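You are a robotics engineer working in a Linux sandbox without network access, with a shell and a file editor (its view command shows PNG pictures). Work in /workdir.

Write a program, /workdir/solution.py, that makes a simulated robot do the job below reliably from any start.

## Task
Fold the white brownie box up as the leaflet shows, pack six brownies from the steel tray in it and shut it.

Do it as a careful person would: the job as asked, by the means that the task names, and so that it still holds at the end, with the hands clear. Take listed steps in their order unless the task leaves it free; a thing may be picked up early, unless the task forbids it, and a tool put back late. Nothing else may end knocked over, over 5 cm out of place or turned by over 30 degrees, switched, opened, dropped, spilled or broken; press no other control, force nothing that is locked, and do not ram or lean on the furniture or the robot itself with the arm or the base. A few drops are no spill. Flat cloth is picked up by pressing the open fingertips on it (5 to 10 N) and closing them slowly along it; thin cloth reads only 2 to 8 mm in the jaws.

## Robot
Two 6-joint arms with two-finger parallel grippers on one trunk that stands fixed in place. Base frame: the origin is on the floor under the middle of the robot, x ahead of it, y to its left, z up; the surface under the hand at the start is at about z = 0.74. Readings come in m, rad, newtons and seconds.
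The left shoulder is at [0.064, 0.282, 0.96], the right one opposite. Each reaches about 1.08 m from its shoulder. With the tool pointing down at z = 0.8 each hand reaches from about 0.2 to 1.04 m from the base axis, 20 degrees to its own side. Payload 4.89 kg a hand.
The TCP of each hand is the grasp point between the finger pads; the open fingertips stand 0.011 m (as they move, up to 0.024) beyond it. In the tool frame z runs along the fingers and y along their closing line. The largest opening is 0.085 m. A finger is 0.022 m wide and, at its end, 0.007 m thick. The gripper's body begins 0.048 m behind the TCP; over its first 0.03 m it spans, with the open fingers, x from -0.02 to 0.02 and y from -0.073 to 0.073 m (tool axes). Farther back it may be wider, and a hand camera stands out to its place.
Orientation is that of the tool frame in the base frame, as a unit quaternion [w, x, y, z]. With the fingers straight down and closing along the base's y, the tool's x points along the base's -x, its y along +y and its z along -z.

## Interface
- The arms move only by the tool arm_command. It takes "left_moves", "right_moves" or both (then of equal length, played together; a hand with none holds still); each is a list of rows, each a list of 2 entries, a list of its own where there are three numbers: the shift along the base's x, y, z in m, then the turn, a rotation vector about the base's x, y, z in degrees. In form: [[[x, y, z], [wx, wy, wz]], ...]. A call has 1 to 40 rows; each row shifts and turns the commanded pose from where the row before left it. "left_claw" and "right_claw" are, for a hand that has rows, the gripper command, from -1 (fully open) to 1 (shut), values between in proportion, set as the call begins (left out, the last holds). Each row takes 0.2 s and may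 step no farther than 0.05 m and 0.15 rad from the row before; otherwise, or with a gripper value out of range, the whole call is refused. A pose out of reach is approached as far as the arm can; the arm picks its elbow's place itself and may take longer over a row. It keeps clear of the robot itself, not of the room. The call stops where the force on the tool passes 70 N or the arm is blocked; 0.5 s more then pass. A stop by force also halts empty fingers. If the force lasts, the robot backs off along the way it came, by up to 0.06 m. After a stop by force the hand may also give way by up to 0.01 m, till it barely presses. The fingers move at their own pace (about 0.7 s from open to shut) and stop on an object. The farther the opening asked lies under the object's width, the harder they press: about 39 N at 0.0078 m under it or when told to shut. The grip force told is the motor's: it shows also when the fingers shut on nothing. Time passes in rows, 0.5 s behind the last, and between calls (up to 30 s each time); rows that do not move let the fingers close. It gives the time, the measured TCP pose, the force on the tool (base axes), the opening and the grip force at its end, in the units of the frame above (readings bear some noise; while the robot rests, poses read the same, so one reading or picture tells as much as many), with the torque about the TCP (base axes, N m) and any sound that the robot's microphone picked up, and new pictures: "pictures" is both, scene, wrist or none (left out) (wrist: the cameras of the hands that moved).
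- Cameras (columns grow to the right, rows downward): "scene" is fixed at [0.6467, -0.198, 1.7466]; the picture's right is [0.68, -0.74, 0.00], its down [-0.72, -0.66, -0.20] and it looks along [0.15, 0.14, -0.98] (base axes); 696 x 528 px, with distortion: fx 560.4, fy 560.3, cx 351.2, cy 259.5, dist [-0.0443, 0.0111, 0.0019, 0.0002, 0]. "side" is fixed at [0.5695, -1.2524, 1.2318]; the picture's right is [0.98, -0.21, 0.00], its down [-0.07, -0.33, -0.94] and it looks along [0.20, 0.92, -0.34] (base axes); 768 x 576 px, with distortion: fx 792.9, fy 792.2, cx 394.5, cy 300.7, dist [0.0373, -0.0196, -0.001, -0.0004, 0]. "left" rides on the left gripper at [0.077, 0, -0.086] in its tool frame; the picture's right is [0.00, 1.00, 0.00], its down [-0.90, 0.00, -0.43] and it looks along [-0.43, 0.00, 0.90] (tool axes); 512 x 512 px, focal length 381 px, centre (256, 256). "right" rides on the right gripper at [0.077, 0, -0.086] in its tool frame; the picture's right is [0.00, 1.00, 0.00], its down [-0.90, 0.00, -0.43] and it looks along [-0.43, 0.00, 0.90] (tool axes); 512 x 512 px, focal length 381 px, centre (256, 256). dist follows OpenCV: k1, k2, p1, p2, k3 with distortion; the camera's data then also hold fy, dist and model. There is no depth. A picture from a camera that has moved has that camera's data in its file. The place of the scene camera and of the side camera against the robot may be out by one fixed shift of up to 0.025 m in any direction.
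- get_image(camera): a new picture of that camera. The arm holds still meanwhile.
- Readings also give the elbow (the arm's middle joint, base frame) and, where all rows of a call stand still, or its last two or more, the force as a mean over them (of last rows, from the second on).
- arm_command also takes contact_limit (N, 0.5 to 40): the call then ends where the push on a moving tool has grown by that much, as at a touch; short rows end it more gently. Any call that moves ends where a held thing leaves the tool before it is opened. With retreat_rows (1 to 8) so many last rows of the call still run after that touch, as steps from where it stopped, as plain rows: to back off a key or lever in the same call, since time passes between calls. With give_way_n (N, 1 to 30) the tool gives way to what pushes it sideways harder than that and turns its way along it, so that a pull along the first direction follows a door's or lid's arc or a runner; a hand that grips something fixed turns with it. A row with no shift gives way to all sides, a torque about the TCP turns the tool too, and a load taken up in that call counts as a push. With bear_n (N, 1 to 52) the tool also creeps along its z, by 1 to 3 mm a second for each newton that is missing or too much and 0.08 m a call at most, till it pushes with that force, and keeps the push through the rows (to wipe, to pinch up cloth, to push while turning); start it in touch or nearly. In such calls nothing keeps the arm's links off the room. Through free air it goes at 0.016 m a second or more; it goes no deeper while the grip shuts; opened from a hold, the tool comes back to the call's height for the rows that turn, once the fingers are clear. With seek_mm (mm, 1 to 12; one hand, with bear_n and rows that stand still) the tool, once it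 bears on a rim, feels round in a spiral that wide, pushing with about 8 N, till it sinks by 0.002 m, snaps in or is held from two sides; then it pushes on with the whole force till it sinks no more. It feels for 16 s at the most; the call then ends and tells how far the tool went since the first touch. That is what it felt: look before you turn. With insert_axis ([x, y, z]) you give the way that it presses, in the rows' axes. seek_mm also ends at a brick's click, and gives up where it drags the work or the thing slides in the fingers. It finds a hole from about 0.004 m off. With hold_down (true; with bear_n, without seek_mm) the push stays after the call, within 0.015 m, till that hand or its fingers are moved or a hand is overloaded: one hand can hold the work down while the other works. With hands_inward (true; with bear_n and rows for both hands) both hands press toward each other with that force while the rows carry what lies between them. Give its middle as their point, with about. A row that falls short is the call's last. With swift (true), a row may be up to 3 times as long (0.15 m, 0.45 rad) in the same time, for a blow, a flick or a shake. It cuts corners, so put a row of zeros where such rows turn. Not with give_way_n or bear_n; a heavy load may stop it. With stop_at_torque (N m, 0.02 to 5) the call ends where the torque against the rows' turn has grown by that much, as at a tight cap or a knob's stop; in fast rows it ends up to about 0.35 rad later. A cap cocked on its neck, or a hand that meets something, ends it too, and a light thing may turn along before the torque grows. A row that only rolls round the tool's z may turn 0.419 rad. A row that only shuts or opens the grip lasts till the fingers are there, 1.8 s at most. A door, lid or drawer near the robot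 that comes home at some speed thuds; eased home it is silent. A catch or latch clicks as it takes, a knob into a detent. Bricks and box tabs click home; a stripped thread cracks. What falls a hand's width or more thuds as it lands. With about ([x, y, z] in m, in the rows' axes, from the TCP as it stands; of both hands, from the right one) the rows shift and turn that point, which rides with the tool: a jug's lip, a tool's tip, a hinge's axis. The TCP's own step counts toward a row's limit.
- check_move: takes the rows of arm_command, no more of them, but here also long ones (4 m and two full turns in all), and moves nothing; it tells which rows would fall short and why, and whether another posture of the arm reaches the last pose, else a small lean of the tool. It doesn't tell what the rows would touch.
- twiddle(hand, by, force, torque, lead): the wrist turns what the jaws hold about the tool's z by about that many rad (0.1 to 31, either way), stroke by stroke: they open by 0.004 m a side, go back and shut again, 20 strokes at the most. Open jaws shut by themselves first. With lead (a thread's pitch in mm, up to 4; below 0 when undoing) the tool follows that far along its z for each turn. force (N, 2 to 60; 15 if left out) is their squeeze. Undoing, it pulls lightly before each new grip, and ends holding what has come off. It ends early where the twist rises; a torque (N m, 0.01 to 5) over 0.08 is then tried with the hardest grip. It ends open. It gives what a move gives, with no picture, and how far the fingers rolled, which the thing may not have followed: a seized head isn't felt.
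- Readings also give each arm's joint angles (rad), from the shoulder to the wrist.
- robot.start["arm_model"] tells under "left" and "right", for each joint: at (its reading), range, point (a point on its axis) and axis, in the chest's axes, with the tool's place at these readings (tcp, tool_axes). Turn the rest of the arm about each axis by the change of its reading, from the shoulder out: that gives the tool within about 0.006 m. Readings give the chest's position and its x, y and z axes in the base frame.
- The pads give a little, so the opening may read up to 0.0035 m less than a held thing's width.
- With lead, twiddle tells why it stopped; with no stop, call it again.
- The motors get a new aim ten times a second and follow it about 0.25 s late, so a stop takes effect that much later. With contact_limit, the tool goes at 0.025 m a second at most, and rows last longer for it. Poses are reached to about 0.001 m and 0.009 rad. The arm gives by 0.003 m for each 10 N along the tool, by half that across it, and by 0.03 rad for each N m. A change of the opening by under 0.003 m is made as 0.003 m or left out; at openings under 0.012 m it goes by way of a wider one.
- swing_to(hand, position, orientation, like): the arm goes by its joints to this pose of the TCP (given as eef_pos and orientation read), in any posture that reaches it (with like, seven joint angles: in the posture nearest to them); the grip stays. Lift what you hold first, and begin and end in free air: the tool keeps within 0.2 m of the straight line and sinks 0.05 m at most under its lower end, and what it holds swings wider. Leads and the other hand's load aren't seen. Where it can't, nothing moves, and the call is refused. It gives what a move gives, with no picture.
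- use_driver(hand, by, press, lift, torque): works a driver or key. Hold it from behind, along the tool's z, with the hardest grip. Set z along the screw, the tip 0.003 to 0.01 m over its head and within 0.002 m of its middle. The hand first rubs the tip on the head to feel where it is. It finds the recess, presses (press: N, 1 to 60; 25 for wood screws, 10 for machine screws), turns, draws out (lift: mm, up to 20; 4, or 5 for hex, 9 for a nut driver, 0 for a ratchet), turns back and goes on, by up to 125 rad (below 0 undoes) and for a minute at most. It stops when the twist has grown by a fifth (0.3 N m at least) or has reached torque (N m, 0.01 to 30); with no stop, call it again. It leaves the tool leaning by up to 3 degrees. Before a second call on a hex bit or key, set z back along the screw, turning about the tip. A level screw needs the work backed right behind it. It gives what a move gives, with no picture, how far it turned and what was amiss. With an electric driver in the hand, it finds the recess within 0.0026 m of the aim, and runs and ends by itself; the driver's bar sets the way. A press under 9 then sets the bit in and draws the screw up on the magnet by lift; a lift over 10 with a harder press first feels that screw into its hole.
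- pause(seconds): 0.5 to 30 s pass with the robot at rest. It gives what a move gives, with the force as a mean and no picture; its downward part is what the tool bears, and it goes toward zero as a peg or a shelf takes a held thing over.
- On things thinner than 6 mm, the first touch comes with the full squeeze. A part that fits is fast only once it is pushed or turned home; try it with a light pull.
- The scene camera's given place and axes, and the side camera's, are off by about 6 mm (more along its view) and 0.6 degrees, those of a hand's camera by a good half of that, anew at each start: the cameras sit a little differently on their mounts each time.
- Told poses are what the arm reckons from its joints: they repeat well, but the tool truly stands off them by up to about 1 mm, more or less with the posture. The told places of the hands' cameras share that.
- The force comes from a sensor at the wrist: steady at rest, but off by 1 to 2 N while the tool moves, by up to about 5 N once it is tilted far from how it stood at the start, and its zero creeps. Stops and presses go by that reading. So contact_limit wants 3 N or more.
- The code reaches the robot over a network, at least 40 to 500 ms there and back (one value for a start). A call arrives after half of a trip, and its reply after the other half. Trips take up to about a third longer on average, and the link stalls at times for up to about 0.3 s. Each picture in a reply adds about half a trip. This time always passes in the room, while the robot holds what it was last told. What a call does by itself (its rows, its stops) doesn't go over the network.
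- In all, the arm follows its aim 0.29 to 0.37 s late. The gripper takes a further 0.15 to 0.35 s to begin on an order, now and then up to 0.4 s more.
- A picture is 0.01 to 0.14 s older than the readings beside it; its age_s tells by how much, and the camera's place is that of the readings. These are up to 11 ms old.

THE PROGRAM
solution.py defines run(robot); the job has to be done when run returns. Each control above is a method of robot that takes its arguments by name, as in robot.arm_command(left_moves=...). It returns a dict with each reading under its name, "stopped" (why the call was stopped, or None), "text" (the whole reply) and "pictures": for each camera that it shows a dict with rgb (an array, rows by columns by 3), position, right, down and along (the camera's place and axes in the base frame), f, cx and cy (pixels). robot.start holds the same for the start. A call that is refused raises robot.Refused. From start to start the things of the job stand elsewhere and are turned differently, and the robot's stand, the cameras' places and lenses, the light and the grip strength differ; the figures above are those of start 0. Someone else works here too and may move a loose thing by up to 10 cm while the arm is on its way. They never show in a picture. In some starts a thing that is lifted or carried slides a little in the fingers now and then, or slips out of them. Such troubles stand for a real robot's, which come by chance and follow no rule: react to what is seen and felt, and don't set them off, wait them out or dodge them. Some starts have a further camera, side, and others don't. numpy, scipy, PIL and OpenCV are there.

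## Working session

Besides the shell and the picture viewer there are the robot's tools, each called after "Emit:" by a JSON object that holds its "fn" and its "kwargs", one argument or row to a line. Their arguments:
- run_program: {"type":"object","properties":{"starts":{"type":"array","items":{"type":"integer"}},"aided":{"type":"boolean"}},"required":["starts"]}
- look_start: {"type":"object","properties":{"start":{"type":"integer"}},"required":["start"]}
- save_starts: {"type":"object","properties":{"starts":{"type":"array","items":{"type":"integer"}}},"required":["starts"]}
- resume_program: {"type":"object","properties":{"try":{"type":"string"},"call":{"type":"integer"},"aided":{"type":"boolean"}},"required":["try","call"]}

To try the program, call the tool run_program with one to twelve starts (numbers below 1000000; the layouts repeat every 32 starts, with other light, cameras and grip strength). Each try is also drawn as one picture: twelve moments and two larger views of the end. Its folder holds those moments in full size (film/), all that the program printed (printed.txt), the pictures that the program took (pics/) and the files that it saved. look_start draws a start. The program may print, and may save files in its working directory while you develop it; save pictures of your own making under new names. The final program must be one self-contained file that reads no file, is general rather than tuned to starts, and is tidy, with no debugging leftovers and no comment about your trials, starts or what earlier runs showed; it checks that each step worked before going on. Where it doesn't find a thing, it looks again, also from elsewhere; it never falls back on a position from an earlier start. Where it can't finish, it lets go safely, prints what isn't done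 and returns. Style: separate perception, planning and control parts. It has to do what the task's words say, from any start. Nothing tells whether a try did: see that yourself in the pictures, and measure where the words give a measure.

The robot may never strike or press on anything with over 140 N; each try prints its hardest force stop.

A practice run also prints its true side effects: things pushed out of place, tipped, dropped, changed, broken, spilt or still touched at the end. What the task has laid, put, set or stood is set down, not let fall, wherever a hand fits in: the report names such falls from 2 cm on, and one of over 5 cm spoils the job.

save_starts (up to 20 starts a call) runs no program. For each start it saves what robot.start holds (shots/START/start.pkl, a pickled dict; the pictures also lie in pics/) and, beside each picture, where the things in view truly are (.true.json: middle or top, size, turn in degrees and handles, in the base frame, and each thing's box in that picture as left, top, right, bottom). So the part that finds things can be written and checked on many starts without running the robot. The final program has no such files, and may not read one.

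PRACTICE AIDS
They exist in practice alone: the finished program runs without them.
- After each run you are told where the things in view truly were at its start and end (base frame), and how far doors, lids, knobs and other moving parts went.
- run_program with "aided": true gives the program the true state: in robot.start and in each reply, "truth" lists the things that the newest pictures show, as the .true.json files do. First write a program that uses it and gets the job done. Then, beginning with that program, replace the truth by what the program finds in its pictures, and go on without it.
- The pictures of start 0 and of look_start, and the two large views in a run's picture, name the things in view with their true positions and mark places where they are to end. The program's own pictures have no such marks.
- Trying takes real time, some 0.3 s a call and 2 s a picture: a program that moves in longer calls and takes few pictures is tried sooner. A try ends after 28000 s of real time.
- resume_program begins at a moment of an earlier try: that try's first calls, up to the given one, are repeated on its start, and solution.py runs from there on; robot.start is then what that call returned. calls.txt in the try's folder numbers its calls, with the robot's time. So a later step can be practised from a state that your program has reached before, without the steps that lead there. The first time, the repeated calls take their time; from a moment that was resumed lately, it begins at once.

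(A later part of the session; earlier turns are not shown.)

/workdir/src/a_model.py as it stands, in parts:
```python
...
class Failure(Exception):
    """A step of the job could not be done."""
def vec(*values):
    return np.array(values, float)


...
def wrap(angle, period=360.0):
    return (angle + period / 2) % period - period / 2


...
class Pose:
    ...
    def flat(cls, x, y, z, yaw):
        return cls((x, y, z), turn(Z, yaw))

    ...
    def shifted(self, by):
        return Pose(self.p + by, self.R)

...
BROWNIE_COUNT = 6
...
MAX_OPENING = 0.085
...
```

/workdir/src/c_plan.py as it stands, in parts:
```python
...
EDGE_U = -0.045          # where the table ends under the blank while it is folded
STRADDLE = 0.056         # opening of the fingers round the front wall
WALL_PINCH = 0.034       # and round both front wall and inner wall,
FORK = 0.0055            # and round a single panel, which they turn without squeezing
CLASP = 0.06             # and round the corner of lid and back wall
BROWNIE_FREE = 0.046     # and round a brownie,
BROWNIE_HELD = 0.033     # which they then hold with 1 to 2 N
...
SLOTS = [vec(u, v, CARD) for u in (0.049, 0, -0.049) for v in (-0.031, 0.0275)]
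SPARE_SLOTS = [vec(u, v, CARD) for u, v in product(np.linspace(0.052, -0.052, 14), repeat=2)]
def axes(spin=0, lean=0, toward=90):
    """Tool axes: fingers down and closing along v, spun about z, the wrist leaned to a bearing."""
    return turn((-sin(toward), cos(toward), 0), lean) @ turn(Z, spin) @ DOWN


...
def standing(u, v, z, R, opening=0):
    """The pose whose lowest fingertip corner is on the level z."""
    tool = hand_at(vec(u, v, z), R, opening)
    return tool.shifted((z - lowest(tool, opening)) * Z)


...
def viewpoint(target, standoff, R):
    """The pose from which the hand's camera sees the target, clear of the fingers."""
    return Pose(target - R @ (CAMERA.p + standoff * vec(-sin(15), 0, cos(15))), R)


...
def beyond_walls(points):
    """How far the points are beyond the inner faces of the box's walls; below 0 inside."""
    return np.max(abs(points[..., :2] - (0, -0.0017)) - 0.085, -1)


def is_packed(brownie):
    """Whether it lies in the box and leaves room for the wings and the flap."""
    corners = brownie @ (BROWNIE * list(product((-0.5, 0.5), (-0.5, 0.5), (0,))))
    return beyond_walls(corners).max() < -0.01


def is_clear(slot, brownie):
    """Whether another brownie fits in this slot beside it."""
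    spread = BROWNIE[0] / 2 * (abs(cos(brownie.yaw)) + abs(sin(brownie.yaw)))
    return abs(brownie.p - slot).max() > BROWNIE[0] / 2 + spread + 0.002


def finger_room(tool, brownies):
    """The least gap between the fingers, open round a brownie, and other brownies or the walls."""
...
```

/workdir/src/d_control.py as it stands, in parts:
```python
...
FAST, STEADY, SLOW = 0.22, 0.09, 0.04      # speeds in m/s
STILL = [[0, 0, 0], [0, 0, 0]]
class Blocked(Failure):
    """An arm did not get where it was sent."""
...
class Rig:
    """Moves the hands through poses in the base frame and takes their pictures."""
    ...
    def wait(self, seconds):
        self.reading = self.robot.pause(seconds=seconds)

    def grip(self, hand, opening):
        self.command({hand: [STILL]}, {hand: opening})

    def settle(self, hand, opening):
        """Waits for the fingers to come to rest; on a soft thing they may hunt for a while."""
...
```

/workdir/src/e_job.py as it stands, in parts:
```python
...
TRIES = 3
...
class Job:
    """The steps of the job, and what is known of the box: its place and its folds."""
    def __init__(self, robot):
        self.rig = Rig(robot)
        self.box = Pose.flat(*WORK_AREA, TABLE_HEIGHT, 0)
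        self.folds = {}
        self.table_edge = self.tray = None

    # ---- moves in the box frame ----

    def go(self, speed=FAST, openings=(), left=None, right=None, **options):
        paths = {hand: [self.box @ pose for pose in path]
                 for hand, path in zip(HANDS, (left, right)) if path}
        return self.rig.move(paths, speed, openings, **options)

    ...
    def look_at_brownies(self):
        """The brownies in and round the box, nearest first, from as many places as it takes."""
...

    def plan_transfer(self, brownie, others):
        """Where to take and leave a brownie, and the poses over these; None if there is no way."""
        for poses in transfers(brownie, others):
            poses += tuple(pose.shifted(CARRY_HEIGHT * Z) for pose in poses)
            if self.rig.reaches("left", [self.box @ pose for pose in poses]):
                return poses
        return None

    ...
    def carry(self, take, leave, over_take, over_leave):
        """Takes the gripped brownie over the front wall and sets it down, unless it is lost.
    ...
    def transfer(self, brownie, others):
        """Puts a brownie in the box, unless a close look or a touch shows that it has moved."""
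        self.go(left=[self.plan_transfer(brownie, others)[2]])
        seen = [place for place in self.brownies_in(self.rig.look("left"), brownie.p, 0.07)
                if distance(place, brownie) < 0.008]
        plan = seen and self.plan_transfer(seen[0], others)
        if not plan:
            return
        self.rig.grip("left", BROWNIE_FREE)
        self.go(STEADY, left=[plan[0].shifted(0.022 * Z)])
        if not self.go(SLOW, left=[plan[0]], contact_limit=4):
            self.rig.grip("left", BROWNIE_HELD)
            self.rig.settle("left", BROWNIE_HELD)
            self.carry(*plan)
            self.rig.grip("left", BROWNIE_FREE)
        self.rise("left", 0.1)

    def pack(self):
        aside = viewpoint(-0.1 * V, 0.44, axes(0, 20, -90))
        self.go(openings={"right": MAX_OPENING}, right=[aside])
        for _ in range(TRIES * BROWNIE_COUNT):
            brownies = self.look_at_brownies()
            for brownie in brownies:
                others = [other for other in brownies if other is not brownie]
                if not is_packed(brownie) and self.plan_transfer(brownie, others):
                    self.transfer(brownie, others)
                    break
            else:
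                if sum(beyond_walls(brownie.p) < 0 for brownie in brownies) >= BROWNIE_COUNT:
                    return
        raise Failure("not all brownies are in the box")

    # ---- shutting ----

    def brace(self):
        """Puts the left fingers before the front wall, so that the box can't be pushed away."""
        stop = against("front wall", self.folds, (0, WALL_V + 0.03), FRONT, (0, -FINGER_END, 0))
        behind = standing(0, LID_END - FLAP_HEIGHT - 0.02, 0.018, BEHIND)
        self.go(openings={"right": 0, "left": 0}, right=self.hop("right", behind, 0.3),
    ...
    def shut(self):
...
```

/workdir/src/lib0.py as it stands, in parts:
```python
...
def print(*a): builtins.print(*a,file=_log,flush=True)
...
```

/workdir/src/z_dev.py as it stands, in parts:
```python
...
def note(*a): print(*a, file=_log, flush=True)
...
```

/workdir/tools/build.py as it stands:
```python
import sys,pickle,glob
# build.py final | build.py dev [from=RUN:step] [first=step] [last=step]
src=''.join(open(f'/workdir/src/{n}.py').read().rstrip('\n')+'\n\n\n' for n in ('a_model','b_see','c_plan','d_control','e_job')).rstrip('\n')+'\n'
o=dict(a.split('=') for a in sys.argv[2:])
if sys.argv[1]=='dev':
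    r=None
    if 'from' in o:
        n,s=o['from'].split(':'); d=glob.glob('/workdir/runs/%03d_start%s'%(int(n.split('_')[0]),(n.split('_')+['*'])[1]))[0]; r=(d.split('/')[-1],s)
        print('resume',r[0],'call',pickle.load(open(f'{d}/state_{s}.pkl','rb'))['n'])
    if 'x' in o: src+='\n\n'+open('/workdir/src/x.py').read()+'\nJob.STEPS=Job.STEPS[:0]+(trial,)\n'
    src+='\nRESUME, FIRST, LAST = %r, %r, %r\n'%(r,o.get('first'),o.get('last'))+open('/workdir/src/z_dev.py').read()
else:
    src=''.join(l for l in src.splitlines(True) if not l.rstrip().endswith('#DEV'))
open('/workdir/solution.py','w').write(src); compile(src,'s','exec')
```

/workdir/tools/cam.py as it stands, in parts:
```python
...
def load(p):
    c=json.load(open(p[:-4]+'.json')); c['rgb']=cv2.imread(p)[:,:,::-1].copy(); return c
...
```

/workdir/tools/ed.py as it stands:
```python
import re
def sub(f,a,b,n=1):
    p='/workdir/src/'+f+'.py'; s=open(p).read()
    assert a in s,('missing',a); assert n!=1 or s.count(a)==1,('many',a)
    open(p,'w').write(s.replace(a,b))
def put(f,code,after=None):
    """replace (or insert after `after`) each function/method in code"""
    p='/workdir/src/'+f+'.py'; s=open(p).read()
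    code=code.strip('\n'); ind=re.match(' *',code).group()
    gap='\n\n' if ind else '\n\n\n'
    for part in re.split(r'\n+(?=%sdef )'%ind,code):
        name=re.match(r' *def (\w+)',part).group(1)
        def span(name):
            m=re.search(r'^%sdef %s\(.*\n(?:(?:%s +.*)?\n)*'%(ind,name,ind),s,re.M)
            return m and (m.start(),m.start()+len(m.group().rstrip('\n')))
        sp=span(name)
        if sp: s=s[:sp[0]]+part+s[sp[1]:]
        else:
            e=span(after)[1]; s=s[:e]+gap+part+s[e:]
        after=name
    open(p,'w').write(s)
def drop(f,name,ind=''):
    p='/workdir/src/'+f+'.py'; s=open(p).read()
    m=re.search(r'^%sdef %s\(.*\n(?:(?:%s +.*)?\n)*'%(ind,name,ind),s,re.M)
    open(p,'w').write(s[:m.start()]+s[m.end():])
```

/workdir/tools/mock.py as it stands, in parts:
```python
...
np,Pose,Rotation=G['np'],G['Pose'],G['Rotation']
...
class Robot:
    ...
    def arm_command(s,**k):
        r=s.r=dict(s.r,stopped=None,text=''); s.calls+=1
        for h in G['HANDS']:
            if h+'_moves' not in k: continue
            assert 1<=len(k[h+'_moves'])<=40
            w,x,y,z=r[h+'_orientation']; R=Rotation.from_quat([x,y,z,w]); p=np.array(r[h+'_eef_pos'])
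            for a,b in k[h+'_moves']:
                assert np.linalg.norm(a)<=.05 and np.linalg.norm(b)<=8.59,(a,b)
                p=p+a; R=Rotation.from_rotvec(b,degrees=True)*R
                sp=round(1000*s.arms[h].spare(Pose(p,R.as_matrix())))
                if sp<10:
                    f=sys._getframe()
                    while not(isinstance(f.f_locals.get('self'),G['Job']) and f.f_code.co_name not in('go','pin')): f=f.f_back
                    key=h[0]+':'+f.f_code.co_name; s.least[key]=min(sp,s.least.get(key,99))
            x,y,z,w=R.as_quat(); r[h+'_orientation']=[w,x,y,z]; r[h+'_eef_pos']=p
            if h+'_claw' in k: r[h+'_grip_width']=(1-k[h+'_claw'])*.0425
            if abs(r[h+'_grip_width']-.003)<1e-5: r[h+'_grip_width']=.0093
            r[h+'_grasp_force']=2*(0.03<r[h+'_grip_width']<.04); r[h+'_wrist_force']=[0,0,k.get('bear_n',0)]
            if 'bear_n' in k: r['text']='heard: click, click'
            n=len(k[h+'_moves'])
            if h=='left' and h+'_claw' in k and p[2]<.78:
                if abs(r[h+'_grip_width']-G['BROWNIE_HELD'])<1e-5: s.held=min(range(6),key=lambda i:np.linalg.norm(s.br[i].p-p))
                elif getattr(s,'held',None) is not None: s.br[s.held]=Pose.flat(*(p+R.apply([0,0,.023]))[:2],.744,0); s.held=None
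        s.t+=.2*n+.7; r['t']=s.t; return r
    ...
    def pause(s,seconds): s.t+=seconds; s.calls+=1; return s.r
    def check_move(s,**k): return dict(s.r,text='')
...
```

View /tmp/a.png

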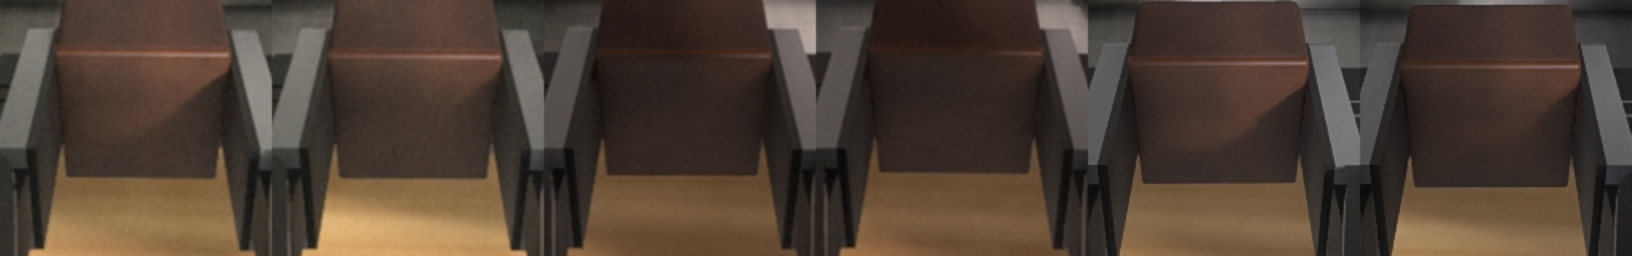

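```bash
cd /workdir && grep -v "^#\|match" runs/048_start3/log.txt | cut -c1-260; for d in runs/049_* runs/05[03]_*; do echo -n "$(basename $d) "; grep " transfer " $d/log.txt | grep "w[23][0-9]\.[0-9]" | head -7 | sed -E 's/.* w([23][0-9.]*)( g([0-9.]*))?/\1\/\3/; s/ stopped.*/!/; s/ B\(.*\)//' | tr '\n' ' '; echo; done | grep /
```

```text
== trial after call 217 real 0
(34,) 34.8/0.7 33.2/1.9 39.6/1.6! 34.0/1.0 34.4/0.5 34.4/0.4! 32.8/2.5 34.4/0.1! 34.8/1.3
(39.6, 36.3, 33) 36.8/0.0>33.6/1.1 36.4/0.0>33.2/1.9 36.0/0.0>33.2/1.2 36.4/0.0>33.2/1.4 36.0/0.1>40.8/0.1 36.4/0.0>32.0/0.1 36.4/0.1>33.6/1.2 36.8/0.0>33.2/0.8 36.0/0.1>33.6/0.3
(37.6, 34.3, 31) 35.2/0.2>32.0/2.3 35.2/1.0>31.2/2.9 34.8/1.6>31.2/0.5! 34.4/0.0>32.8/0.0 34.8/0.1>31.6/0.3 34.4/0.1>30.0/1.8 34.8/0.1>31.2/1.1 34.0/0.1>31.6/0.8 34.4/0.0>30.0/1.7
(35, 31.5) 35.2/0.8>32.8/0.4! 35.6/0.0>32.0/0.9 35.2/0.0>31.6/1.6 35.6/0.0>32.0/1.1 34.8/0.1>31.2/2.2 35.2/0.0>32.0/1.5 34.8/0.1>29.2/0.0 34.8/0.1>33.2/0.5 35.6/0.0>32.0/1.0
(29,) 30.8/3.8 30.8/4.7 30.4/4.9 31.2/3.6 30.8/4.2 30.8/4.8 30.4/5.5 31.2/3.9 30.8/4.7
air 33.6/0.1 33.6/0.2 33.6/0.1 33.6/0.0 33.6/0.1 33.6/0.0 33.6/0.2 33.6/0.0
(33,) 32.8/2.0 33.6/1.5 33.2/1.7 33.6/1.5 33.2/1.9 33.6/1.6 33.2/1.7 33.6/1.7 33.2/1.7
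== end after call 240
real 317 {'nlw': 91, 'nbe': 98, 'lid': -2, 'bw': 2, 'ns': 90, 'lf': 54, 'flw': 91, 'fbe': 87, 'nfe': 90, 'fs': 90, 'fw': 90, 'wt': 95, 'iw': 84, 'ffe': 90}
049_start13 32.5/2.2 32.5/2.3 33.7/1.7 32.8/2.4 32.8/2.0 32.8/2.0 
049_start25 33.1/2.3 32.8/3.2 32.8/2.2 33.1/2.4 33.6/! 32.8/2.9 
049_start26 29.6/19.9 29.6/20.9 33.9/1.6! 33.6/1.3! 33.6/0.9! 33.9/0.9! 
049_start3 33.6/! 28.4/12.4 32.8/2.5 33.6/! 31.2/18.4 32.8/2.5 
049_start8 31.5/2.7 31.5/2.8 31.5/2.9 31.9/2.4 31.5/2.9 31.5/3.0 
050_start32 33.6/! 33.6/! 31.9/3.3 33.6/1.4 33.3/! 
050_start34 33.6/1.5 33.6/2.1! 33.9/1.3 33.9/1.6 33.3/! 33.6/1.6 
050_start36 33.2/2.6! 33.6/1.9 34.0/1.0! 32.1/2.8 34.9/6.1! 35.6/! 
050_start38 34.0/2.4 33.3/2.2 34.0/1.4 33.5/1.8 33.5/2.9 
050_start39 33.5/1.6 34.1/1.1 34.1/1.5 33.5/2.5! 34.1/1.7 33.5/1.2 33.5/1.8 
053_start41 34.1/1.2 34.1/2.1 34.1/2.0 34.1/1.7! 34.1/1.5 34.1/2.0 
053_start42 32.9/3.1 32.9/2.6 33.3/2.7 33.6/1.6 33.3/! 32.9/2.4 
053_start43 33.1/! 33.1/ 33.6/1.2 34.0/2.0 34.0/2.8 34.0/2.3 34.0/2.6 
053_start44 34.0/1.4 33.6/1.4 34.0/1.4 34.0/1.6 34.0/1.7 34.0/1.5 
053_start46 33.5/1.7 33.8/1.7 33.8/! 33.5/1.7 33.8/! 33.5/1.9 
053_start47 33.6/1.1 35.5/! 33.1/2.0! 33.6/1.6 31.6/3.5 
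053_start48 33.5/1.8 34.1/0.9 33.5/1.9! 34.1/1.9 30.4/18.1 34.4/1.7! 
053_start49 32.4/2.8 33.6/1.8 32.4/3.4 33.6/1.8 32.8/2.4 32.8/2.6 
```

```bash
cd /workdir && grep -n "BROWNIE_HELD\|BROWNIE_FREE" runs/047_start1/solution.py | cut -c1-140; for d in runs/047_* runs/04[0-6]_*; do echo -n "$(basename $d) "; sed -n '/== pack/,/== shut/p' $d/log.txt | grep "w[23][0-9]\.[0-9]" | grep -v "L([-0-9]* [-0-9]* 9" | head -14 | sed -E 's/.*L\([-0-9]* ([-0-9]*) .* w([23][0-9.]*)( g([0-9.]*))?/\1:\2\/\4/; s/ stopped.*/!/; s/ B\(.*\)//' | grep -E "^[12][0-9][0-9]:" | sed 's/^[0-9]*://' | tr '\n' ' '; echo; done | grep /
```

```text
513:BROWNIE_FREE = 0.046     # and round a brownie,
514:BROWNIE_HELD = 0.0307    # which they then hold with about 3 N
704:    points = tool @ finger_points(BROWNIE_FREE)
716:        hold = standing(0, 0, 0.003, axes(0, lean, 180), BROWNIE_HELD)
1253:        rig.grip("left", BROWNIE_FREE)
1256:            rig.grip("left", BROWNIE_HELD)
1262:            rig.grip("left", BROWNIE_FREE)
047_start1 31.7/3.4 31.7/3.7 31.7/3.5 31.7/3.8 30.7/! 30.7/1.0 31.7/3.2 
047_start21 31.1/! 30.7/1.1 31.4/3.5 31.4/2.8 31.4/3.3 31.4/3.1 31.4/3.4 
047_start30 32.0/1.8! 30.4/3.8 34.8/! 31.2/1.7 32.0/2.0! 31.2/! 30.8/2.8 32.0/3.8 32.0/4.0 
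047_start5 31.5/4.2 31.5/3.9 31.5/4.1 31.5/3.8 31.5/4.3 31.5/4.2 
047_start8 31.5/3.7 31.2/! 31.2/0.7 31.2/! 31.5/1.0 31.5/3.4 
044_start3 33.6/! 33.6/1 39.6/2! 34.0/1 33.6/1 33.6/2 34.8/1! 33.2/1 
```

```bash
cd /workdir && cat > src/x.py <<'EOF'
def trial(self):
    rig = self.rig; rb = rig.robot.r
    self.go(openings={"right": MAX_OPENING}, right=[viewpoint(vec(0, -0.1, 0), 0.44, axes(0, 20, -90))])
    brownies = self.look_at_brownies()
    def fmt(r): return '%.1f/%.1f%s' % (1000 * r['left_grip_width'], r['left_grasp_force'], '!' if r['stopped'] else '')
    def cmd(w, rows=(STILL,), **k):
        return fmt(rb.arm_command(left_moves=list(rows), left_claw=1 - 2 * w / 85, **k))
    def watch(n=2): return ','.join(fmt(rb.pause(seconds=0.5)) for _ in range(n))
    wig = ([[0, 0, 0.0006], [0, 0, 0]], [[0, 0, -0.0006], [0, 0, 0]])
    plans = [('29', lambda: cmd(29)), ('33wig', lambda: cmd(33, wig)), ('33long', lambda: cmd(33, [STILL] * 8)),
             ('34.5', lambda: cmd(34.5)), ('27', lambda: cmd(27)), ('33', lambda: cmd(33))]
    r = rb.check_move(left_moves=[STILL]); note(list(r), r['text'][:200])
    for brownie, (name, f) in zip(brownies, plans):
        take, leave, over_take, over_leave = self.plan_transfer(brownie, [o for o in brownies if o is not brownie])
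        self.go(openings={"left": 0.046}, left=[over_take])
        self.go(STEADY, left=[take.shifted(0.022 * Z), take])
        o = []
        for k in range(4): o.append(f() + ',' + watch()); cmd(46)
        note(name, *o, sep='  ')
        self.go(left=[over_take])
    self.look_at_brownies(); note([b['size'] for b in _S['brownies']])
EOF
python3 tools/build.py dev from=49_26:pack x=1
```

```text
resume 049_start26 call 202
```

Emit:
{"fn": "resume_program", "kwargs": {
  "try": "049_start26",
  "call": 202,
  "aided": true
}}

```text
start 26: the program ran to its end; ended at 451 s after 24 calls; force stops 0; side effects: none; picture: runs/054_start26/film.png
truly, at the start (base frame, m): white brownie box middle [0.759, -0.096, 0.741], turned 145.0 degrees; brownie middle [0.729, 0.199, 0.753], turned -95.0 degrees; white brownie box inside top [0.758, -0.097, 0.743], turned 145.0 degrees; brownie middle [0.661, 0.202, 0.753], turned -92.0 degrees; brownie middle [0.799, 0.256, 0.753], turned -92.0 degrees; brownie middle [0.797, 0.196, 0.753], turned -89.0 degrees; brownie middle [0.663, 0.262, 0.753], turned -95.0 degrees; brownie middle [0.731, 0.259, 0.753], turned -89.0 degrees; white brownie box right back ear middle [0.599, -0.128, 0.741], turned to 0.0 degrees (shut 90.0, open 0.0); white brownie box right side middle [0.666, -0.031, 0.741], turned to 0.0 degrees (shut 90.0, open 0.0); white brownie box right lid wing middle [0.54, -0.229, 0.741], turned to 0.0 degrees (shut 90.0, open 0.0); white brownie box back wall middle [0.691, -0.193, 0.741], turned to -0.0 degrees (shut 90.0, open 0.0); white brownie box lid middle [0.626, -0.286, 0.741], turned to -0.0 degrees (shut 90.0, open 0.0); white brownie box right front ear middle [0.733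, 0.065, 0.741], turned to -0.0 degrees (shut 90.0, open 0.0); steel tray middle [0.73, 0.229, 0.745], turned -92.0 degrees; white brownie box front wall middle [0.827, 0.001, 0.741], turned to -0.0 degrees (shut 90.0, open 0.0)
truly, at the end (base frame, m): white brownie box middle [0.699, 0.007, 0.741], turned -178.0 degrees; brownie middle [0.729, 0.199, 0.753], turned -96.0 degrees; white brownie box inside top [0.699, 0.005, 0.743], turned -178.0 degrees; brownie middle [0.661, 0.202, 0.753], turned -92.0 degrees; brownie middle [0.799, 0.256, 0.753], turned -92.0 degrees; brownie middle [0.797, 0.196, 0.753], turned -89.0 degrees; brownie middle [0.663, 0.262, 0.753], turned -95.0 degrees; brownie middle [0.731, 0.259, 0.753], turned -89.0 degrees; steel tray middle [0.73, 0.229, 0.745], turned -92.0 degrees; white brownie box front wall middle [0.696, 0.099, 0.768], turned to 89.5 degrees (shut 90.0, open 0.0); white brownie box wall top middle [0.696, 0.096, 0.794], turned to 93.9 degrees (shut 90.0, open 0.0); white brownie box inner wall middle [0.696, 0.092, 0.768], turned to 85.3 degrees (shut 90.0, open 0.0); white brownie box left side middle [0.786, 0.01, 0.768], turned to 90.4 degrees (shut 90.0, open 0.0); white brownie box right side middle [0.613, 0.004, 0.768], turned to 90.2 degrees (shut 90.0, open 0.0); white brownie box left back ear middle [0.759, -0.081, 0.768], turned to 86.9 degrees (shut 90.0, open 0.0); white brownie box right back ear middle [0.645, -0.085, 0.768], turned to 86.4 degrees (shut 90.0, open 0.0)
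truly, parts that move: white brownie box right back ear turns from 90 (shut) to 0 (open) degrees: 0 at the start, -78.9 to 150.1 on the way, 86.4 at the end; white brownie box right side turns from 90 (shut) to 0 (open) degrees: 0 at the start, 0 to 161.2 on the way, 90.2 at the end; white brownie box right lid wing turns from 90 (shut) to 0 (open) degrees: 0 at the start, 0 to 172 on the way, 90.3 at the end; white brownie box back wall turns from 90 (shut) to 0 (open) degrees: -0 at the start, -0.5 to 78.5 on the way, 2.1 at the end; white brownie box lid turns from 90 (shut) to 0 (open) degrees: -0 at the start, -2.4 to 0.1 on the way, -2.4 at the end; white brownie box right front ear turns from 90 (shut) to 0 (open) degrees: -0 at the start, -78.9 to 150.8 on the way, 89.6 at the end; white brownie box front wall turns from 90 (shut) to 0 (open) degrees: -0 at the start, -0.3 to 90.5 on the way, 89.5 at the end; white brownie box left back ear turns from 90 (shut) to 0 (open) degrees: 0 at the start, -78.4 to 151.3 on the way, 86.9 at the end
```

```bash
cd /workdir && grep -v "^#\|match" runs/054_start26/log.txt | cut -c1-260
```

```text
== trial after call 202 real 594
['stopped', 'text', 'every row is in reach', 'truth', 'pictures'] every row is in reach
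    ~~~~~~^^^^^^^^^
  File "solution.py", line 1124, in do
    return step(self)
  File "solution.py", line 1575, in trial
    note(name, *o, sep='  ')
    ~~~~^^^^^^^^^^^^^^^^^^^^
TypeError: note() got an unexpected keyword argument 'sep'

real 629 {'nbe': 86, 'ns': 90, 'nlw': 90, 'bw': 2, 'lid': -2, 'nfe': 90, 'fw': 90, 'fbe': 87, 'flw': 90, 'fs': 90, 'lf': 54, 'wt': 94, 'iw': 85, 'ffe': 90}
```

```bash
cd /workdir && sed -i "s/note(name, \*o, sep='  ')/note(name, '  '.join(o))/; /check_move/d" src/x.py && python3 tools/build.py dev from=49_26:pack x=1
```

```text
resume 049_start26 call 202
```

Emit:
{"fn": "resume_program", "kwargs": {
  "try": "049_start26",
  "call": 202,
  "aided": true
}}

```text
start 26: the program ran to its end; ended at 578 s after 119 calls; force stops 0; side effects: none; picture: runs/055_start26/film.png
truly, at the start (base frame, m): white brownie box middle [0.759, -0.096, 0.741], turned 145.0 degrees; brownie middle [0.729, 0.199, 0.753], turned -95.0 degrees; white brownie box inside top [0.758, -0.097, 0.743], turned 145.0 degrees; brownie middle [0.661, 0.202, 0.753], turned -92.0 degrees; brownie middle [0.799, 0.256, 0.753], turned -92.0 degrees; brownie middle [0.797, 0.196, 0.753], turned -89.0 degrees; brownie middle [0.663, 0.262, 0.753], turned -95.0 degrees; brownie middle [0.731, 0.259, 0.753], turned -89.0 degrees; white brownie box right back ear middle [0.599, -0.128, 0.741], turned to 0.0 degrees (shut 90.0, open 0.0); white brownie box right side middle [0.666, -0.031, 0.741], turned to 0.0 degrees (shut 90.0, open 0.0); white brownie box right lid wing middle [0.54, -0.229, 0.741], turned to 0.0 degrees (shut 90.0, open 0.0); white brownie box back wall middle [0.691, -0.193, 0.741], turned to -0.0 degrees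 (shut 90.0, open 0.0); white brownie box lid middle [0.626, -0.286, 0.741], turned to -0.0 degrees (shut 90.0, open 0.0); white brownie box right front ear middle [0.733, 0.065, 0.741], turned to -0.0 degrees (shut 90.0, open 0.0); steel tray middle [0.73, 0.229, 0.745], turned -92.0 degrees; white brownie box front wall middle [0.827, 0.001, 0.741], turned to -0.0 degrees (shut 90.0, open 0.0)
truly, at the end (base frame, m): white brownie box middle [0.699, 0.007, 0.741], turned -178.0 degrees; brownie middle [0.729, 0.197, 0.753], turned -96.0 degrees; white brownie box inside top [0.699, 0.005, 0.743], turned -178.0 degrees; brownie middle [0.661, 0.201, 0.753], turned -93.0 degrees; brownie middle [0.8, 0.256, 0.753], turned -93.0 degrees; brownie middle [0.797, 0.195, 0.753], turned -90.0 degrees; brownie middle [0.664, 0.261, 0.753], turned -96.0 degrees; brownie middle [0.731, 0.257, 0.753], turned -90.0 degrees; white brownie box wall top middle [0.696, 0.096, 0.794], turned to 93.9 degrees (shut 90.0, open 0.0); white brownie box front wall middle [0.696, 0.099, 0.768], turned to 89.5 degrees (shut 90.0, open 0.0); white brownie box inner wall middle [0.696, 0.092, 0.768], turned to 85.3 degrees (shut 90.0, open 0.0); white brownie box right lid wing middle [0.626, -0.23, 0.764], turned to 90.3 degrees (shut 90.0, open 0.0); white brownie box right back ear middle [0.645, -0.085, 0.768], turned to 86.4 degrees (shut 90.0, open 0.0); white brownie box lid middle [0.707, -0.224, 0.743], turned to -2.4 degrees (shut 90.0, open 0.0); white brownie box left lid wing middle [0.79, -0.225, 0.764], turned to 90.0 degrees (shut 90.0, open 0.0); white brownie box left side middle [0.786, 0.01, 0.768], turned to 90.4 degrees (shut 90.0, open 0.0)
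truly, parts that move: white brownie box right back ear turns from 90 (shut) to 0 (open) degrees: 0 at the start, 0 to 86.4 on the way, 86.4 at the end; white brownie box right side turns from 90 (shut) to 0 (open) degrees: 0 at the start, 0 to 90.2 on the way, 90.2 at the end; white brownie box right lid wing turns from 90 (shut) to 0 (open) degrees: 0 at the start, 0 to 90.3 on the way, 90.3 at the end; white brownie box back wall turns from 90 (shut) to 0 (open) degrees: -0 at the start, -0 to -0 on the way, -0 at the end; white brownie box lid turns from 90 (shut) to 0 (open) degrees: -0 at the start, -2.4 to -0 on the way, -2.4 at the end; white brownie box right front ear turns from 90 (shut) to 0 (open) degrees: -0 at the start, -0 to 89.6 on the way, 89.6 at the end; white brownie box front wall turns from 90 (shut) to 0 (open) degrees: -0 at the start, -0 to 89.5 on the way, 89.5 at the end; white brownie box wall top turns from 90 (shut) to 0 (open) degrees: 93.9 at the start, 93.9 to 93.9 on the way, 93.9 at the end
```

```bash
cd /workdir && grep -v "^#\|match" runs/055_start26/log.txt | cut -c1-260 | head -9
```

```text
== trial after call 202 real 0
29 30.7/7.5,30.7/7.4,30.7/8.2  31.2/5.7,31.2/5.5,31.2/5.8  31.2/6.2,31.2/5.9,31.2/6.7  31.2/6.5,31.2/6.2,31.2/6.5
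33wig 33.6/2.2,33.6/2.3,33.6/1.8  32.8/2.6,32.8/3.1,32.8/3.4  33.6/2.4,33.6/2.8,33.6/2.4  32.8/3.1,32.8/3.1,32.8/3.6
33long 33.6/1.9,33.6/2.3,33.6/1.8  33.9/1.6!,33.9/1.5,33.6/1.7  33.6/2.1,33.6/2.7,33.6/2.2  33.9/1.0!,33.9/1.9,33.9/1.1
34.5 33.3/1.7,33.3/2.4,33.6/2.8  34.7/1.4,34.7/1.2,34.7/1.3  34.7/1.4,34.7/1.5,34.7/0.6  33.6/2.0,33.6/2.4,33.6/2.4
27 29.6/10.6,29.6/10.0,29.6/10.1  30.1/9.7,30.1/9.5,30.1/9.7  29.6/10.3,29.6/10.2,29.6/10.4  30.1/9.5,30.1/9.7,30.1/9.6
33 33.3/1.8,33.3/2.4,33.3/2.7  43.2/0.1!,31.7/5.7,33.6/1.9  32.8/3.3,32.8/3.3,32.8/3.5  33.6/1.7,33.6/2.1,33.6/2.4
[[0.036, 0.036, 0.019], [0.036, 0.036, 0.019], [0.036, 0.036, 0.019], [0.036, 0.036, 0.019], [0.036, 0.036, 0.019], [0.036, 0.036, 0.019]]
== end after call 225
```

```bash
cd /workdir && python3 - <<'EOF'
s=open('src/x.py').read()
a=s.index("    plans = "); 
s=s[:a]+'''    plans = [(46, 33, wig), (40, 33, None), (53, 33, None), (46, 32, None), (46, 30, None), (46, 34.5, None)]
    for brownie, (w0, w1, rows) in zip(brownies, plans):
        take, leave, over_take, over_leave = self.plan_transfer(brownie, [o for o in brownies if o is not brownie])
        self.go(openings={"left": 0.046}, left=[over_take])
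        self.go(STEADY, left=[take.shifted(0.022 * Z), take])
        o = []
        for k in range(14):
            t = rb.arm_command(left_moves=[STILL], left_claw=1 - 2 * w0 / 85)['t']
            r = rb.arm_command(left_moves=list(rows or [STILL]), left_claw=1 - 2 * w1 / 85)
            r2 = rb.arm_command(left_moves=[STILL] * 3)
            o.append(fmt(r) + '(%.1f)' % (r['t'] - t) + (',' + fmt(r2) if r2['stopped'] or abs(r2['left_grip_width'] - r['left_grip_width']) > .0006 else ''))
        cmd(46)
        note(w0, w1, ' '.join(o))
        self.go(left=[over_take])
    self.look_at_brownies()
'''
open('src/x.py','w').write(s)
EOF
python3 tools/build.py dev from=49_26:pack x=1
```

```text
resume 049_start26 call 202
```

Emit:
{"fn": "resume_program", "kwargs": {
  "try": "049_start26",
  "call": 202
}}

```text
start 26: the program ran to its end; ended at 791 s after 281 calls; force stops 0; side effects: none; picture: runs/056_start26/film.png
truly, at the start (base frame, m): white brownie box middle [0.759, -0.096, 0.741], turned 145.0 degrees; brownie middle [0.729, 0.199, 0.753], turned -95.0 degrees; white brownie box inside top [0.758, -0.097, 0.743], turned 145.0 degrees; brownie middle [0.661, 0.202, 0.753], turned -92.0 degrees; brownie middle [0.799, 0.256, 0.753], turned -92.0 degrees; brownie middle [0.797, 0.196, 0.753], turned -89.0 degrees; brownie middle [0.663, 0.262, 0.753], turned -95.0 degrees; brownie middle [0.731, 0.259, 0.753], turned -89.0 degrees; white brownie box right back ear middle [0.599, -0.128, 0.741], turned to 0.0 degrees (shut 90.0, open 0.0); white brownie box right side middle [0.666, -0.031, 0.741], turned to 0.0 degrees (shut 90.0, open 0.0); white brownie box right lid wing middle [0.54, -0.229, 0.741], turned to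 0.0 degrees (shut 90.0, open 0.0); white brownie box back wall middle [0.691, -0.193, 0.741], turned to -0.0 degrees (shut 90.0, open 0.0); white brownie box lid middle [0.626, -0.286, 0.741], turned to -0.0 degrees (shut 90.0, open 0.0); white brownie box right front ear middle [0.733, 0.065, 0.741], turned to -0.0 degrees (shut 90.0, open 0.0); steel tray middle [0.73, 0.229, 0.745], turned -92.0 degrees; white brownie box front wall middle [0.827, 0.001, 0.741], turned to -0.0 degrees (shut 90.0, open 0.0)
truly, at the end (base frame, m): white brownie box middle [0.699, 0.007, 0.741], turned -178.0 degrees; brownie middle [0.729, 0.195, 0.753], turned -97.0 degrees; white brownie box inside top [0.699, 0.005, 0.743], turned -178.0 degrees; brownie middle [0.661, 0.2, 0.753], turned -94.0 degrees; brownie middle [0.801, 0.254, 0.753], turned -93.0 degrees; brownie middle [0.797, 0.195, 0.753], turned -90.0 degrees; brownie middle [0.665, 0.261, 0.753], turned -96.0 degrees; brownie middle [0.733, 0.258, 0.753], turned -90.0 degrees; white brownie box wall top middle [0.696, 0.096, 0.794], turned to 93.9 degrees (shut 90.0, open 0.0); white brownie box front wall middle [0.696, 0.099, 0.768], turned to 89.5 degrees (shut 90.0, open 0.0); white brownie box inner wall middle [0.696, 0.092, 0.768], turned to 85.3 degrees (shut 90.0, open 0.0); white brownie box right lid wing middle [0.626, -0.23, 0.764], turned to 90.3 degrees (shut 90.0, open 0.0); white brownie box right back ear middle [0.645, -0.085, 0.768], turned to 86.4 degrees (shut 90.0, open 0.0); white brownie box lid middle [0.707, -0.224, 0.743], turned to -2.4 degrees (shut 90.0, open 0.0); white brownie box left lid wing middle [0.79, -0.225, 0.764], turned to 90.0 degrees (shut 90.0, open 0.0); white brownie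 box left side middle [0.786, 0.01, 0.768], turned to 90.4 degrees (shut 90.0, open 0.0)
truly, parts that move: white brownie box right back ear turns from 90 (shut) to 0 (open) degrees: 0 at the start, 0 to 86.4 on the way, 86.4 at the end; white brownie box right side turns from 90 (shut) to 0 (open) degrees: 0 at the start, 0 to 90.2 on the way, 90.2 at the end; white brownie box right lid wing turns from 90 (shut) to 0 (open) degrees: 0 at the start, 0 to 90.3 on the way, 90.3 at the end; white brownie box back wall turns from 90 (shut) to 0 (open) degrees: -0 at the start, -0 to -0 on the way, -0 at the end; white brownie box lid turns from 90 (shut) to 0 (open) degrees: -0 at the start, -2.4 to -0 on the way, -2.4 at the end; white brownie box right front ear turns from 90 (shut) to 0 (open) degrees: -0 at the start, -0 to 89.6 on the way, 89.6 at the end; white brownie box front wall turns from 90 (shut) to 0 (open) degrees: -0 at the start, -0 to 89.5 on the way, 89.5 at the end; white brownie box wall top turns from 90 (shut) to 0 (open) degrees: 93.9 at the start, 93.9 to 93.9 on the way, 93.9 at the end
```

```bash
cd /workdir && grep -v "^#\|match" runs/056_start26/log.txt | cut -c1-330 | head -9
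```

```text
== trial after call 202 real 0
46 33 33.9/1.1!(2.0) 33.9/0.2!(1.8) 33.3/1.8(1.5) 34.4/1.9!(1.9),33.6/1.3 33.3/1.9(1.4) 33.6/1.5(1.5) 32.3/2.7(1.5) 33.6/1.0(1.5) 32.3/2.3(1.4) 33.6/1.4(1.4) 33.6/0.4!(1.9) 33.3/1.2(1.4) 33.6/1.0(1.5) 32.3/2.4(1.6)
40 33 33.6/1.8(1.2) 33.6/2.4(1.1) 32.8/3.2(1.2) 33.6/2.7(1.3) 32.8/2.6(1.2) 33.6/2.1(1.3) 32.8/3.1(1.4) 33.6/1.7(1.2) 32.8/2.6(1.4) 33.6/1.7(1.1) 32.8/3.2(1.2) 33.6/2.0(1.3) 32.8/3.1(1.3) 33.6/1.8(1.1)
53 33 32.8/2.6(1.3) 33.6/2.3(1.4) 33.3/2.6(1.3) 33.9/2.4(1.4) 33.6/2.1(1.3) 33.9/1.7!(2.1) 33.6/2.6(1.2) 33.9/1.7!(2.0) 33.6/1.9(1.3) 28.5/16.0(1.4),33.6/2.2! 33.3/2.8(1.4) 33.6/1.8(1.3) 33.3/2.3(1.2) 33.6/2.1(1.3)
46 32 32.8/3.5(1.1) 32.8/3.4(1.2) 32.8/3.7(2.3) 32.8/3.6(1.5) 32.3/3.6(1.6) 33.3/3.2(2.0) 32.8/2.5(1.2) 32.8/3.5(1.3) 32.8/2.9(1.2) 32.8/2.7(1.3) 32.8/2.9(1.4) 32.8/2.9(1.3) 32.8/2.8(1.2) 32.8/2.5(1.3)
46 30 31.2/5.7(1.2) 32.0/4.7(1.3) 31.7/5.3(1.2) 32.0/4.4(1.3) 31.7/5.1(1.4) 32.0/4.6(1.3) 31.7/5.5(1.4) 32.0/4.6(1.3) 31.7/5.5(1.5) 32.0/4.5(1.3) 31.7/4.6(1.6) 32.0/4.7(1.5) 31.7/5.7(1.2) 32.0/4.5(1.5)
46 34.5 35.2/0.8(1.2) 33.6/2.3(1.3) 34.7/1.0(1.2) 34.7/0.2!(1.9) 33.6/2.1(1.5) 34.7/1.1(1.2) 35.2/1.1(1.1) 33.6/2.9(1.2) 34.7/1.6(1.3) 35.2/1.2(1.2) 33.6/2.6(1.3) 34.7/1.7(1.2) 35.2/0.9(1.3) 33.3/2.3(1.2)
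== end after call 225
real 455 {'nbe': 86, 'ns': 90, 'nlw': 90, 'bw': 2, 'lid': -1, 'nfe': 90, 'fw': 90, 'fbe': 87, 'flw': 90, 'fs': 90, 'lf': 54, 'wt': 94, 'iw': 85, 'ffe': 90}
```

```bash
cd /workdir && sed -i 's/    plans = .*/    plans = [(46, 29, None), (40, 33, None), (46, 30, None), (46, 28, None), (40, 29, None), (46, 29, None)]/' src/x.py && python3 tools/build.py dev from=53_43:pack x=1; python3 -c "
import pickle
for r in ('053_start41','047_start21','050_start32'): print(r,pickle.load(open(f'/workdir/runs/{r}/state_pack.pkl','rb'))['n'])"
```

```text
resume 053_start43 call 203
053_start41 203
047_start21 195
050_start32 203
```

Emit:
{"fn": "resume_program", "kwargs": {
  "try": "053_start43",
  "call": 203
}}

```text
start 43: the program ran to its end; ended at 845 s after 281 calls; force stops 0; side effects: brownie broken; brownie broken; brownie broken; brownie broken; brownie broken; picture: runs/057_start43/film.png
truly, at the start (base frame, m): white brownie box middle [0.831, -0.16, 0.741], turned 163.0 degrees; brownie middle [0.785, 0.171, 0.753], turned -82.0 degrees; white brownie box inside top [0.831, -0.162, 0.743], turned 163.0 degrees; brownie middle [0.858, 0.117, 0.753], turned -82.0 degrees; brownie middle [0.853, 0.177, 0.753], turned -85.0 degrees; brownie middle [0.79, 0.111, 0.753], turned -88.0 degrees; brownie middle [0.717, 0.165, 0.753], turned -88.0 degrees; brownie middle [0.723, 0.105, 0.753], turned -85.0 degrees; steel tray middle [0.788, 0.141, 0.745], turned -85.0 degrees; white brownie box right back ear middle [0.689, -0.24, 0.741], turned to 0.0 degrees (shut 90.0, open 0.0); white brownie box right side middle [0.723, -0.127, 0.741], turned to 0.0 degrees (shut 90.0, open 0.0); white brownie box right lid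 wing middle [0.665, -0.355, 0.741], turned to 0.0 degrees (shut 90.0, open 0.0); white brownie box right front ear middle [0.757, -0.015, 0.741], turned to -0.0 degrees (shut 90.0, open 0.0); white brownie box back wall middle [0.797, -0.273, 0.741], turned to -0.0 degrees (shut 90.0, open 0.0); white brownie box inner wall middle [0.883, 0.01, 0.741], turned to -0.0 degrees (shut 90.0, open 0.0); white brownie box lid middle [0.765, -0.381, 0.741], turned to 0.0 degrees (shut 90.0, open 0.0)
truly, at the end (base frame, m): white brownie box middle [0.747, -0.087, 0.741], turned -177.0 degrees; brownie middle [0.785, 0.17, 0.753], turned -81.0 degrees; white brownie box inside top [0.747, -0.089, 0.743], turned -177.0 degrees; brownie middle [0.858, 0.117, 0.753], turned -81.0 degrees; brownie middle [0.853, 0.177, 0.753], turned -84.0 degrees; brownie middle [0.791, 0.109, 0.753], turned -87.0 degrees; brownie middle [0.717, 0.163, 0.753], turned -87.0 degrees; brownie middle [0.723, 0.104, 0.753], turned -84.0 degrees; white brownie box wall top middle [0.743, 0.001, 0.794], turned to 94.8 degrees (shut 90.0, open 0.0); white brownie box left front ear middle [0.8, 0.004, 0.768], turned to 89.6 degrees (shut 90.0, open 0.0); white brownie box front wall middle [0.742, 0.005, 0.768], turned to 89.5 degrees (shut 90.0, open 0.0); white brownie box inner wall middle [0.743, -0.002, 0.768], turned to 84.5 degrees (shut 90.0, open 0.0); white brownie box right lid wing middle [0.677, -0.326, 0.764], turned to 90.4 degrees (shut 90.0, open 0.0); white brownie box right front ear middle [0.686, -0.001, 0.768], turned to 89.6 degrees (shut 90.0, open 0.0); white brownie box lid middle [0.759, -0.318, 0.743], turned to -2.4 degrees (shut 90.0, open 0.0); white brownie box left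 lid wing middle [0.841, -0.317, 0.764], turned to 90.4 degrees (shut 90.0, open 0.0)
truly, parts that move: white brownie box right back ear turns from 90 (shut) to 0 (open) degrees: 0 at the start, -78.5 to 150 on the way, 86.5 at the end; white brownie box right side turns from 90 (shut) to 0 (open) degrees: 0 at the start, 0 to 161.1 on the way, 90 at the end; white brownie box right lid wing turns from 90 (shut) to 0 (open) degrees: 0 at the start, 0 to 172 on the way, 90.4 at the end; white brownie box right front ear turns from 90 (shut) to 0 (open) degrees: -0 at the start, -78.6 to 150.7 on the way, 89.6 at the end; white brownie box back wall turns from 90 (shut) to 0 (open) degrees: -0 at the start, -0.6 to 78.3 on the way, 2.1 at the end; white brownie box inner wall turns from 90 (shut) to 0 (open) degrees: -0 at the start, -0 to 108.8 on the way, 84.5 at the end; white brownie box lid turns from 90 (shut) to 0 (open) degrees: 0 at the start, -2.4 to 0.5 on the way, -2.4 at the end; white brownie box left back ear turns from 90 (shut) to 0 (open) degrees: 0 at the start, -78.5 to 150.5 on the way, 86.9 at the end
```

```bash
cd /workdir && grep -v "^#\|match" runs/057_start43/log.txt | cut -c1-330 | head -7
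```

```text
== trial after call 203 real 676
46 29 29.2/0.0!(2.2) 29.7/1.0(1.4) 29.2/1.1(1.4) 29.7/0.9(1.3) 29.7/1.4(1.3) 29.2/1.1(1.4) 29.2/0.8(1.3) 29.7/0.4(1.3) 29.9/0.7(1.4) 29.2/1.0(1.4) 29.7/1.0(1.3) 29.7/0.9(1.3) 29.2/0.7(1.4) 29.2/1.2(1.3)
40 33 32.4/3.1(1.6) 32.4/2.8(1.2) 32.4/2.9(1.5) 32.9/2.7(1.5) 33.1/0.1!(1.9) 32.9/0.8(1.4) 33.1/0.8(1.3) 33.6/1.0(1.1) 33.6/0.5(1.4) 33.1/0.5(1.3) 33.1/0.6(1.3) 33.6/0.5(1.4) 33.6/0.8(1.3) 32.9/1.2(1.3)
46 30 31.3/1.8!(2.0) 30.4/1.7(1.4) 30.8/1.9!(2.0) 31.3/1.2!(1.8) 30.4/1.9(1.3) 30.8/2.2!(2.0) 29.9/2.1(1.5) 30.4/1.5(1.4) 29.7/2.5(1.6) 29.9/3.0(1.6) 30.4/1.7(1.3) 29.7/1.8(1.3) 29.7/2.5(1.6) 30.4/1.6(1.3)
46 28 28.8/1.2!(2.4) 27.6/2.2(1.5) 28.3/1.1!(1.9) 27.1/2.2(1.5) 27.1/3.2(1.7) 28.3/0.8(1.4) 27.1/2.5(1.3) 27.1/2.2(1.6) 27.1/2.4(1.6) 27.1/2.6(1.3) 26.9/2.8(1.4) 28.3/1.1(1.5) 27.1/3.0(1.3) 27.1/2.8(1.4)
40 29 29.7/0.9!(2.1) 28.1/2.6(1.3) 29.2/1.0(1.6) 28.1/2.2(1.6) 29.2/0.4(1.3) 29.7/0.4!(2.0) 28.1/2.5(1.5) 29.2/0.8(1.3) 28.1/2.3(1.6) 29.2/1.1(1.3) 28.1/2.0(1.6) 29.2/0.8(1.3) 28.1/2.2(2.0) 29.2/1.2(1.3)
46 29 29.9/1.4!(2.2) 29.7/2.4(1.4) 29.9/1.6!(1.8) 29.2/1.8(1.3) 29.9/1.8!(1.9) 29.2/1.9(1.3) 29.2/2.6(1.5) 29.7/2.3(1.4) 29.9/2.0!(2.1) 28.8/2.6(1.9) 29.9/1.5!(2.1) 29.2/2.2(1.6) 28.8/2.7(1.7) 28.8/3.3(1.7)
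```

```bash
cd /workdir && cat > /tmp/e.py <<'EOF'
exec(open('/workdir/tools/ed.py').read())
put('d_control','''
    def settled_force(self, hand):
        """The grip force once the fingers are at rest; on a soft thing they may hunt a while."""
        openings, forces = [], []
        for _ in range(12):
            self.wait(0.5)
            openings.append(self.opening(hand))
            forces.append(self.grip_force(hand))
            if len(openings) >= 3 and np.ptp(openings[-3:]) < 0.0007:
                break
        return np.mean(forces[-3:])

    def take_gently(self, hand, openings):
        """Holds a soft thing with the first of these openings at which it is felt, if any."""
        for opening in openings:
            # The gripper makes no small steps, so each try begins from farther open.
            self.grip(hand, opening + 0.006)
            self.grip(hand, opening)
            if self.settled_force(hand) > 0.65:
                return True
        return False
''',after='settle')
drop('d_control','settle','    ')
put('d_control','''
    def grip_force(self, hand):
        return self.reading[f"{hand}_grasp_force"]

    def holds(self, hand):
        return self.grip_force(hand) > 0.45
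''',after='opening')
sub('c_plan','''BROWNIE_FREE = 0.046     # and round a brownie,
BROWNIE_HELD = 0.033     # which they then hold with 1 to 2 N
''','''BROWNIE_FREE = 0.046     # and round a brownie
BROWNIE_GRIPS = np.linspace(0.035, 0.0322, 5)      # a narrower grip would crush it
''')
sub('c_plan','''STRADDLE = 0.056         # opening of the fingers round the front wall
''','''STRADDLE = 0.056         # opening of the fingers round the front wall,
''')
sub('c_plan','''which they turn without squeezing
''','''which they turn without squeezing,
''')
sub('c_plan','''the corner of lid and back wall
''','''the corner of lid and back wall,
''')
put('c_plan','''
def transfers(brownie, others, spins):
    """Pairs of poses in which a hand could take this brownie and set it down in a free slot."""
    for lean in (8, 15, 22):
        hold = standing(0, 0, 0.003, axes(0, lean, 180), BROWNIE_GRIPS[-1])
        takes = (Pose.flat(*brownie.p, wrap(brownie.yaw, 90) + spin) @ hold for spin in spins)
        leaves = (Pose.flat(*slot, spin).shifted(0.0005 * Z) @ hold
                  for spin in (0, -90) for slot in SLOTS + SPARE_SLOTS
                  if all(is_clear(slot, other) for other in others))
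        leave = next((pose for pose in leaves if finger_room(pose, others) > 0), None)
        yield from ((take, leave) for take in takes if leave and finger_room(take, others) > 0)
''')
sub('e_job','transfers(brownie, others):','transfers(brownie, others, self.spins):')
sub('e_job','''        self.table_edge = self.tray = None
''','''        self.table_edge = self.tray = None
        self.spins = [0, 90, -90]      # ways round to take a brownie, the preferred one first
''')
sub('e_job','''            self.rig.grip("left", BROWNIE_HELD)
            self.rig.settle("left", BROWNIE_HELD)
            self.carry(*plan)
''','''            if self.rig.take_gently("left", BROWNIE_GRIPS):
                self.carry(*plan)
''')
put('e_job','''
    def pack(self):
        aside = viewpoint(-0.1 * V, 0.44, axes(0, 20, -90))
        self.go(openings={"right": MAX_OPENING}, right=[aside])
        packed = misses = -1
        for _ in range(TRIES * BROWNIE_COUNT):
            brownies = self.look_at_brownies()
            before, packed = packed, sum(map(is_packed, brownies))
            misses = 0 if packed > before else misses + 1
            # A brownie that wouldn't come is taken by its other two sides.
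            self.spins = (-90, 90, 0) if misses % 2 else (0, -90, 90)
            for brownie in brownies:
                others = [other for other in brownies if other is not brownie]
                if not is_packed(brownie) and self.plan_transfer(brownie, others):
                    self.transfer(brownie, others)
                    break
            else:
                if sum(beyond_walls(brownie.p) < 0 for brownie in brownies) >= BROWNIE_COUNT:
                    return
        raise Failure("not all brownies are in the box")
''')
sub('e_job','''        self.spins = [0, 90, -90]      # ways round to take a brownie, the preferred one first
''','')
sub('e_job','''            self.spins = (-90, 90, 0) if misses % 2 else (0, -90, 90)
''','''            spins = (-90, 90, 0) if misses % 2 else (0, -90, 90)
''')
sub('e_job','transfers(brownie, others, self.spins):','transfers(brownie, others, spins):')
sub('e_job','transfer(brownie, others)','transfer(brownie, others, spins)',0)
sub('e_job','transfer(self, brownie, others)','transfer(self, brownie, others, spins)',0)
sub('e_job','plan_transfer(seen[0], others)','plan_transfer(seen[0], others, spins)')
EOF
python3 /tmp/e.py; grep -n "spins" src/e_job.py; awk 'length>100 {print FILENAME":"FNR": "$0}' src/[a-e]_*.py; sed -i "s/G\['BROWNIE_HELD'\]/G['BROWNIE_GRIPS'][0]/" tools/mock.py; python3 tools/build.py dev && python3 tools/mock.py 3 8 | tail -8
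cat > src/x.py <<'EOF'
def trial(self):
    f = Rig.take_gently; n = [0]
    def flaky(rig, hand, openings):
        n[0] += 1
        return False if n[0] in (2, 5, 8) else f(rig, hand, openings)
    Rig.take_gently = flaky
    self.pack()
    t = Job.tuck_flap
    def once(job):
        Job.tuck_flap = t
        raise Blocked('injected')
    Job.tuck_flap = once
    self.shut()
EOF
python3 tools/build.py dev from=53_43:pack x=1
```

```text
427:    def plan_transfer(self, brownie, others, spins):
429:        for poses in transfers(brownie, others, spins):
454:    def transfer(self, brownie, others, spins):
456:        self.go(left=[self.plan_transfer(brownie, others, spins)[2]])
459:        plan = seen and self.plan_transfer(seen[0], others, spins)
479:            spins = (-90, 90, 0) if misses % 2 else (0, -90, 90)
482:                if not is_packed(brownie) and self.plan_transfer(brownie, others, spins):
483:                    self.transfer(brownie, others, spins)
3 t552 ; 8 t557 ; 

resume 053_start43 call 203
```

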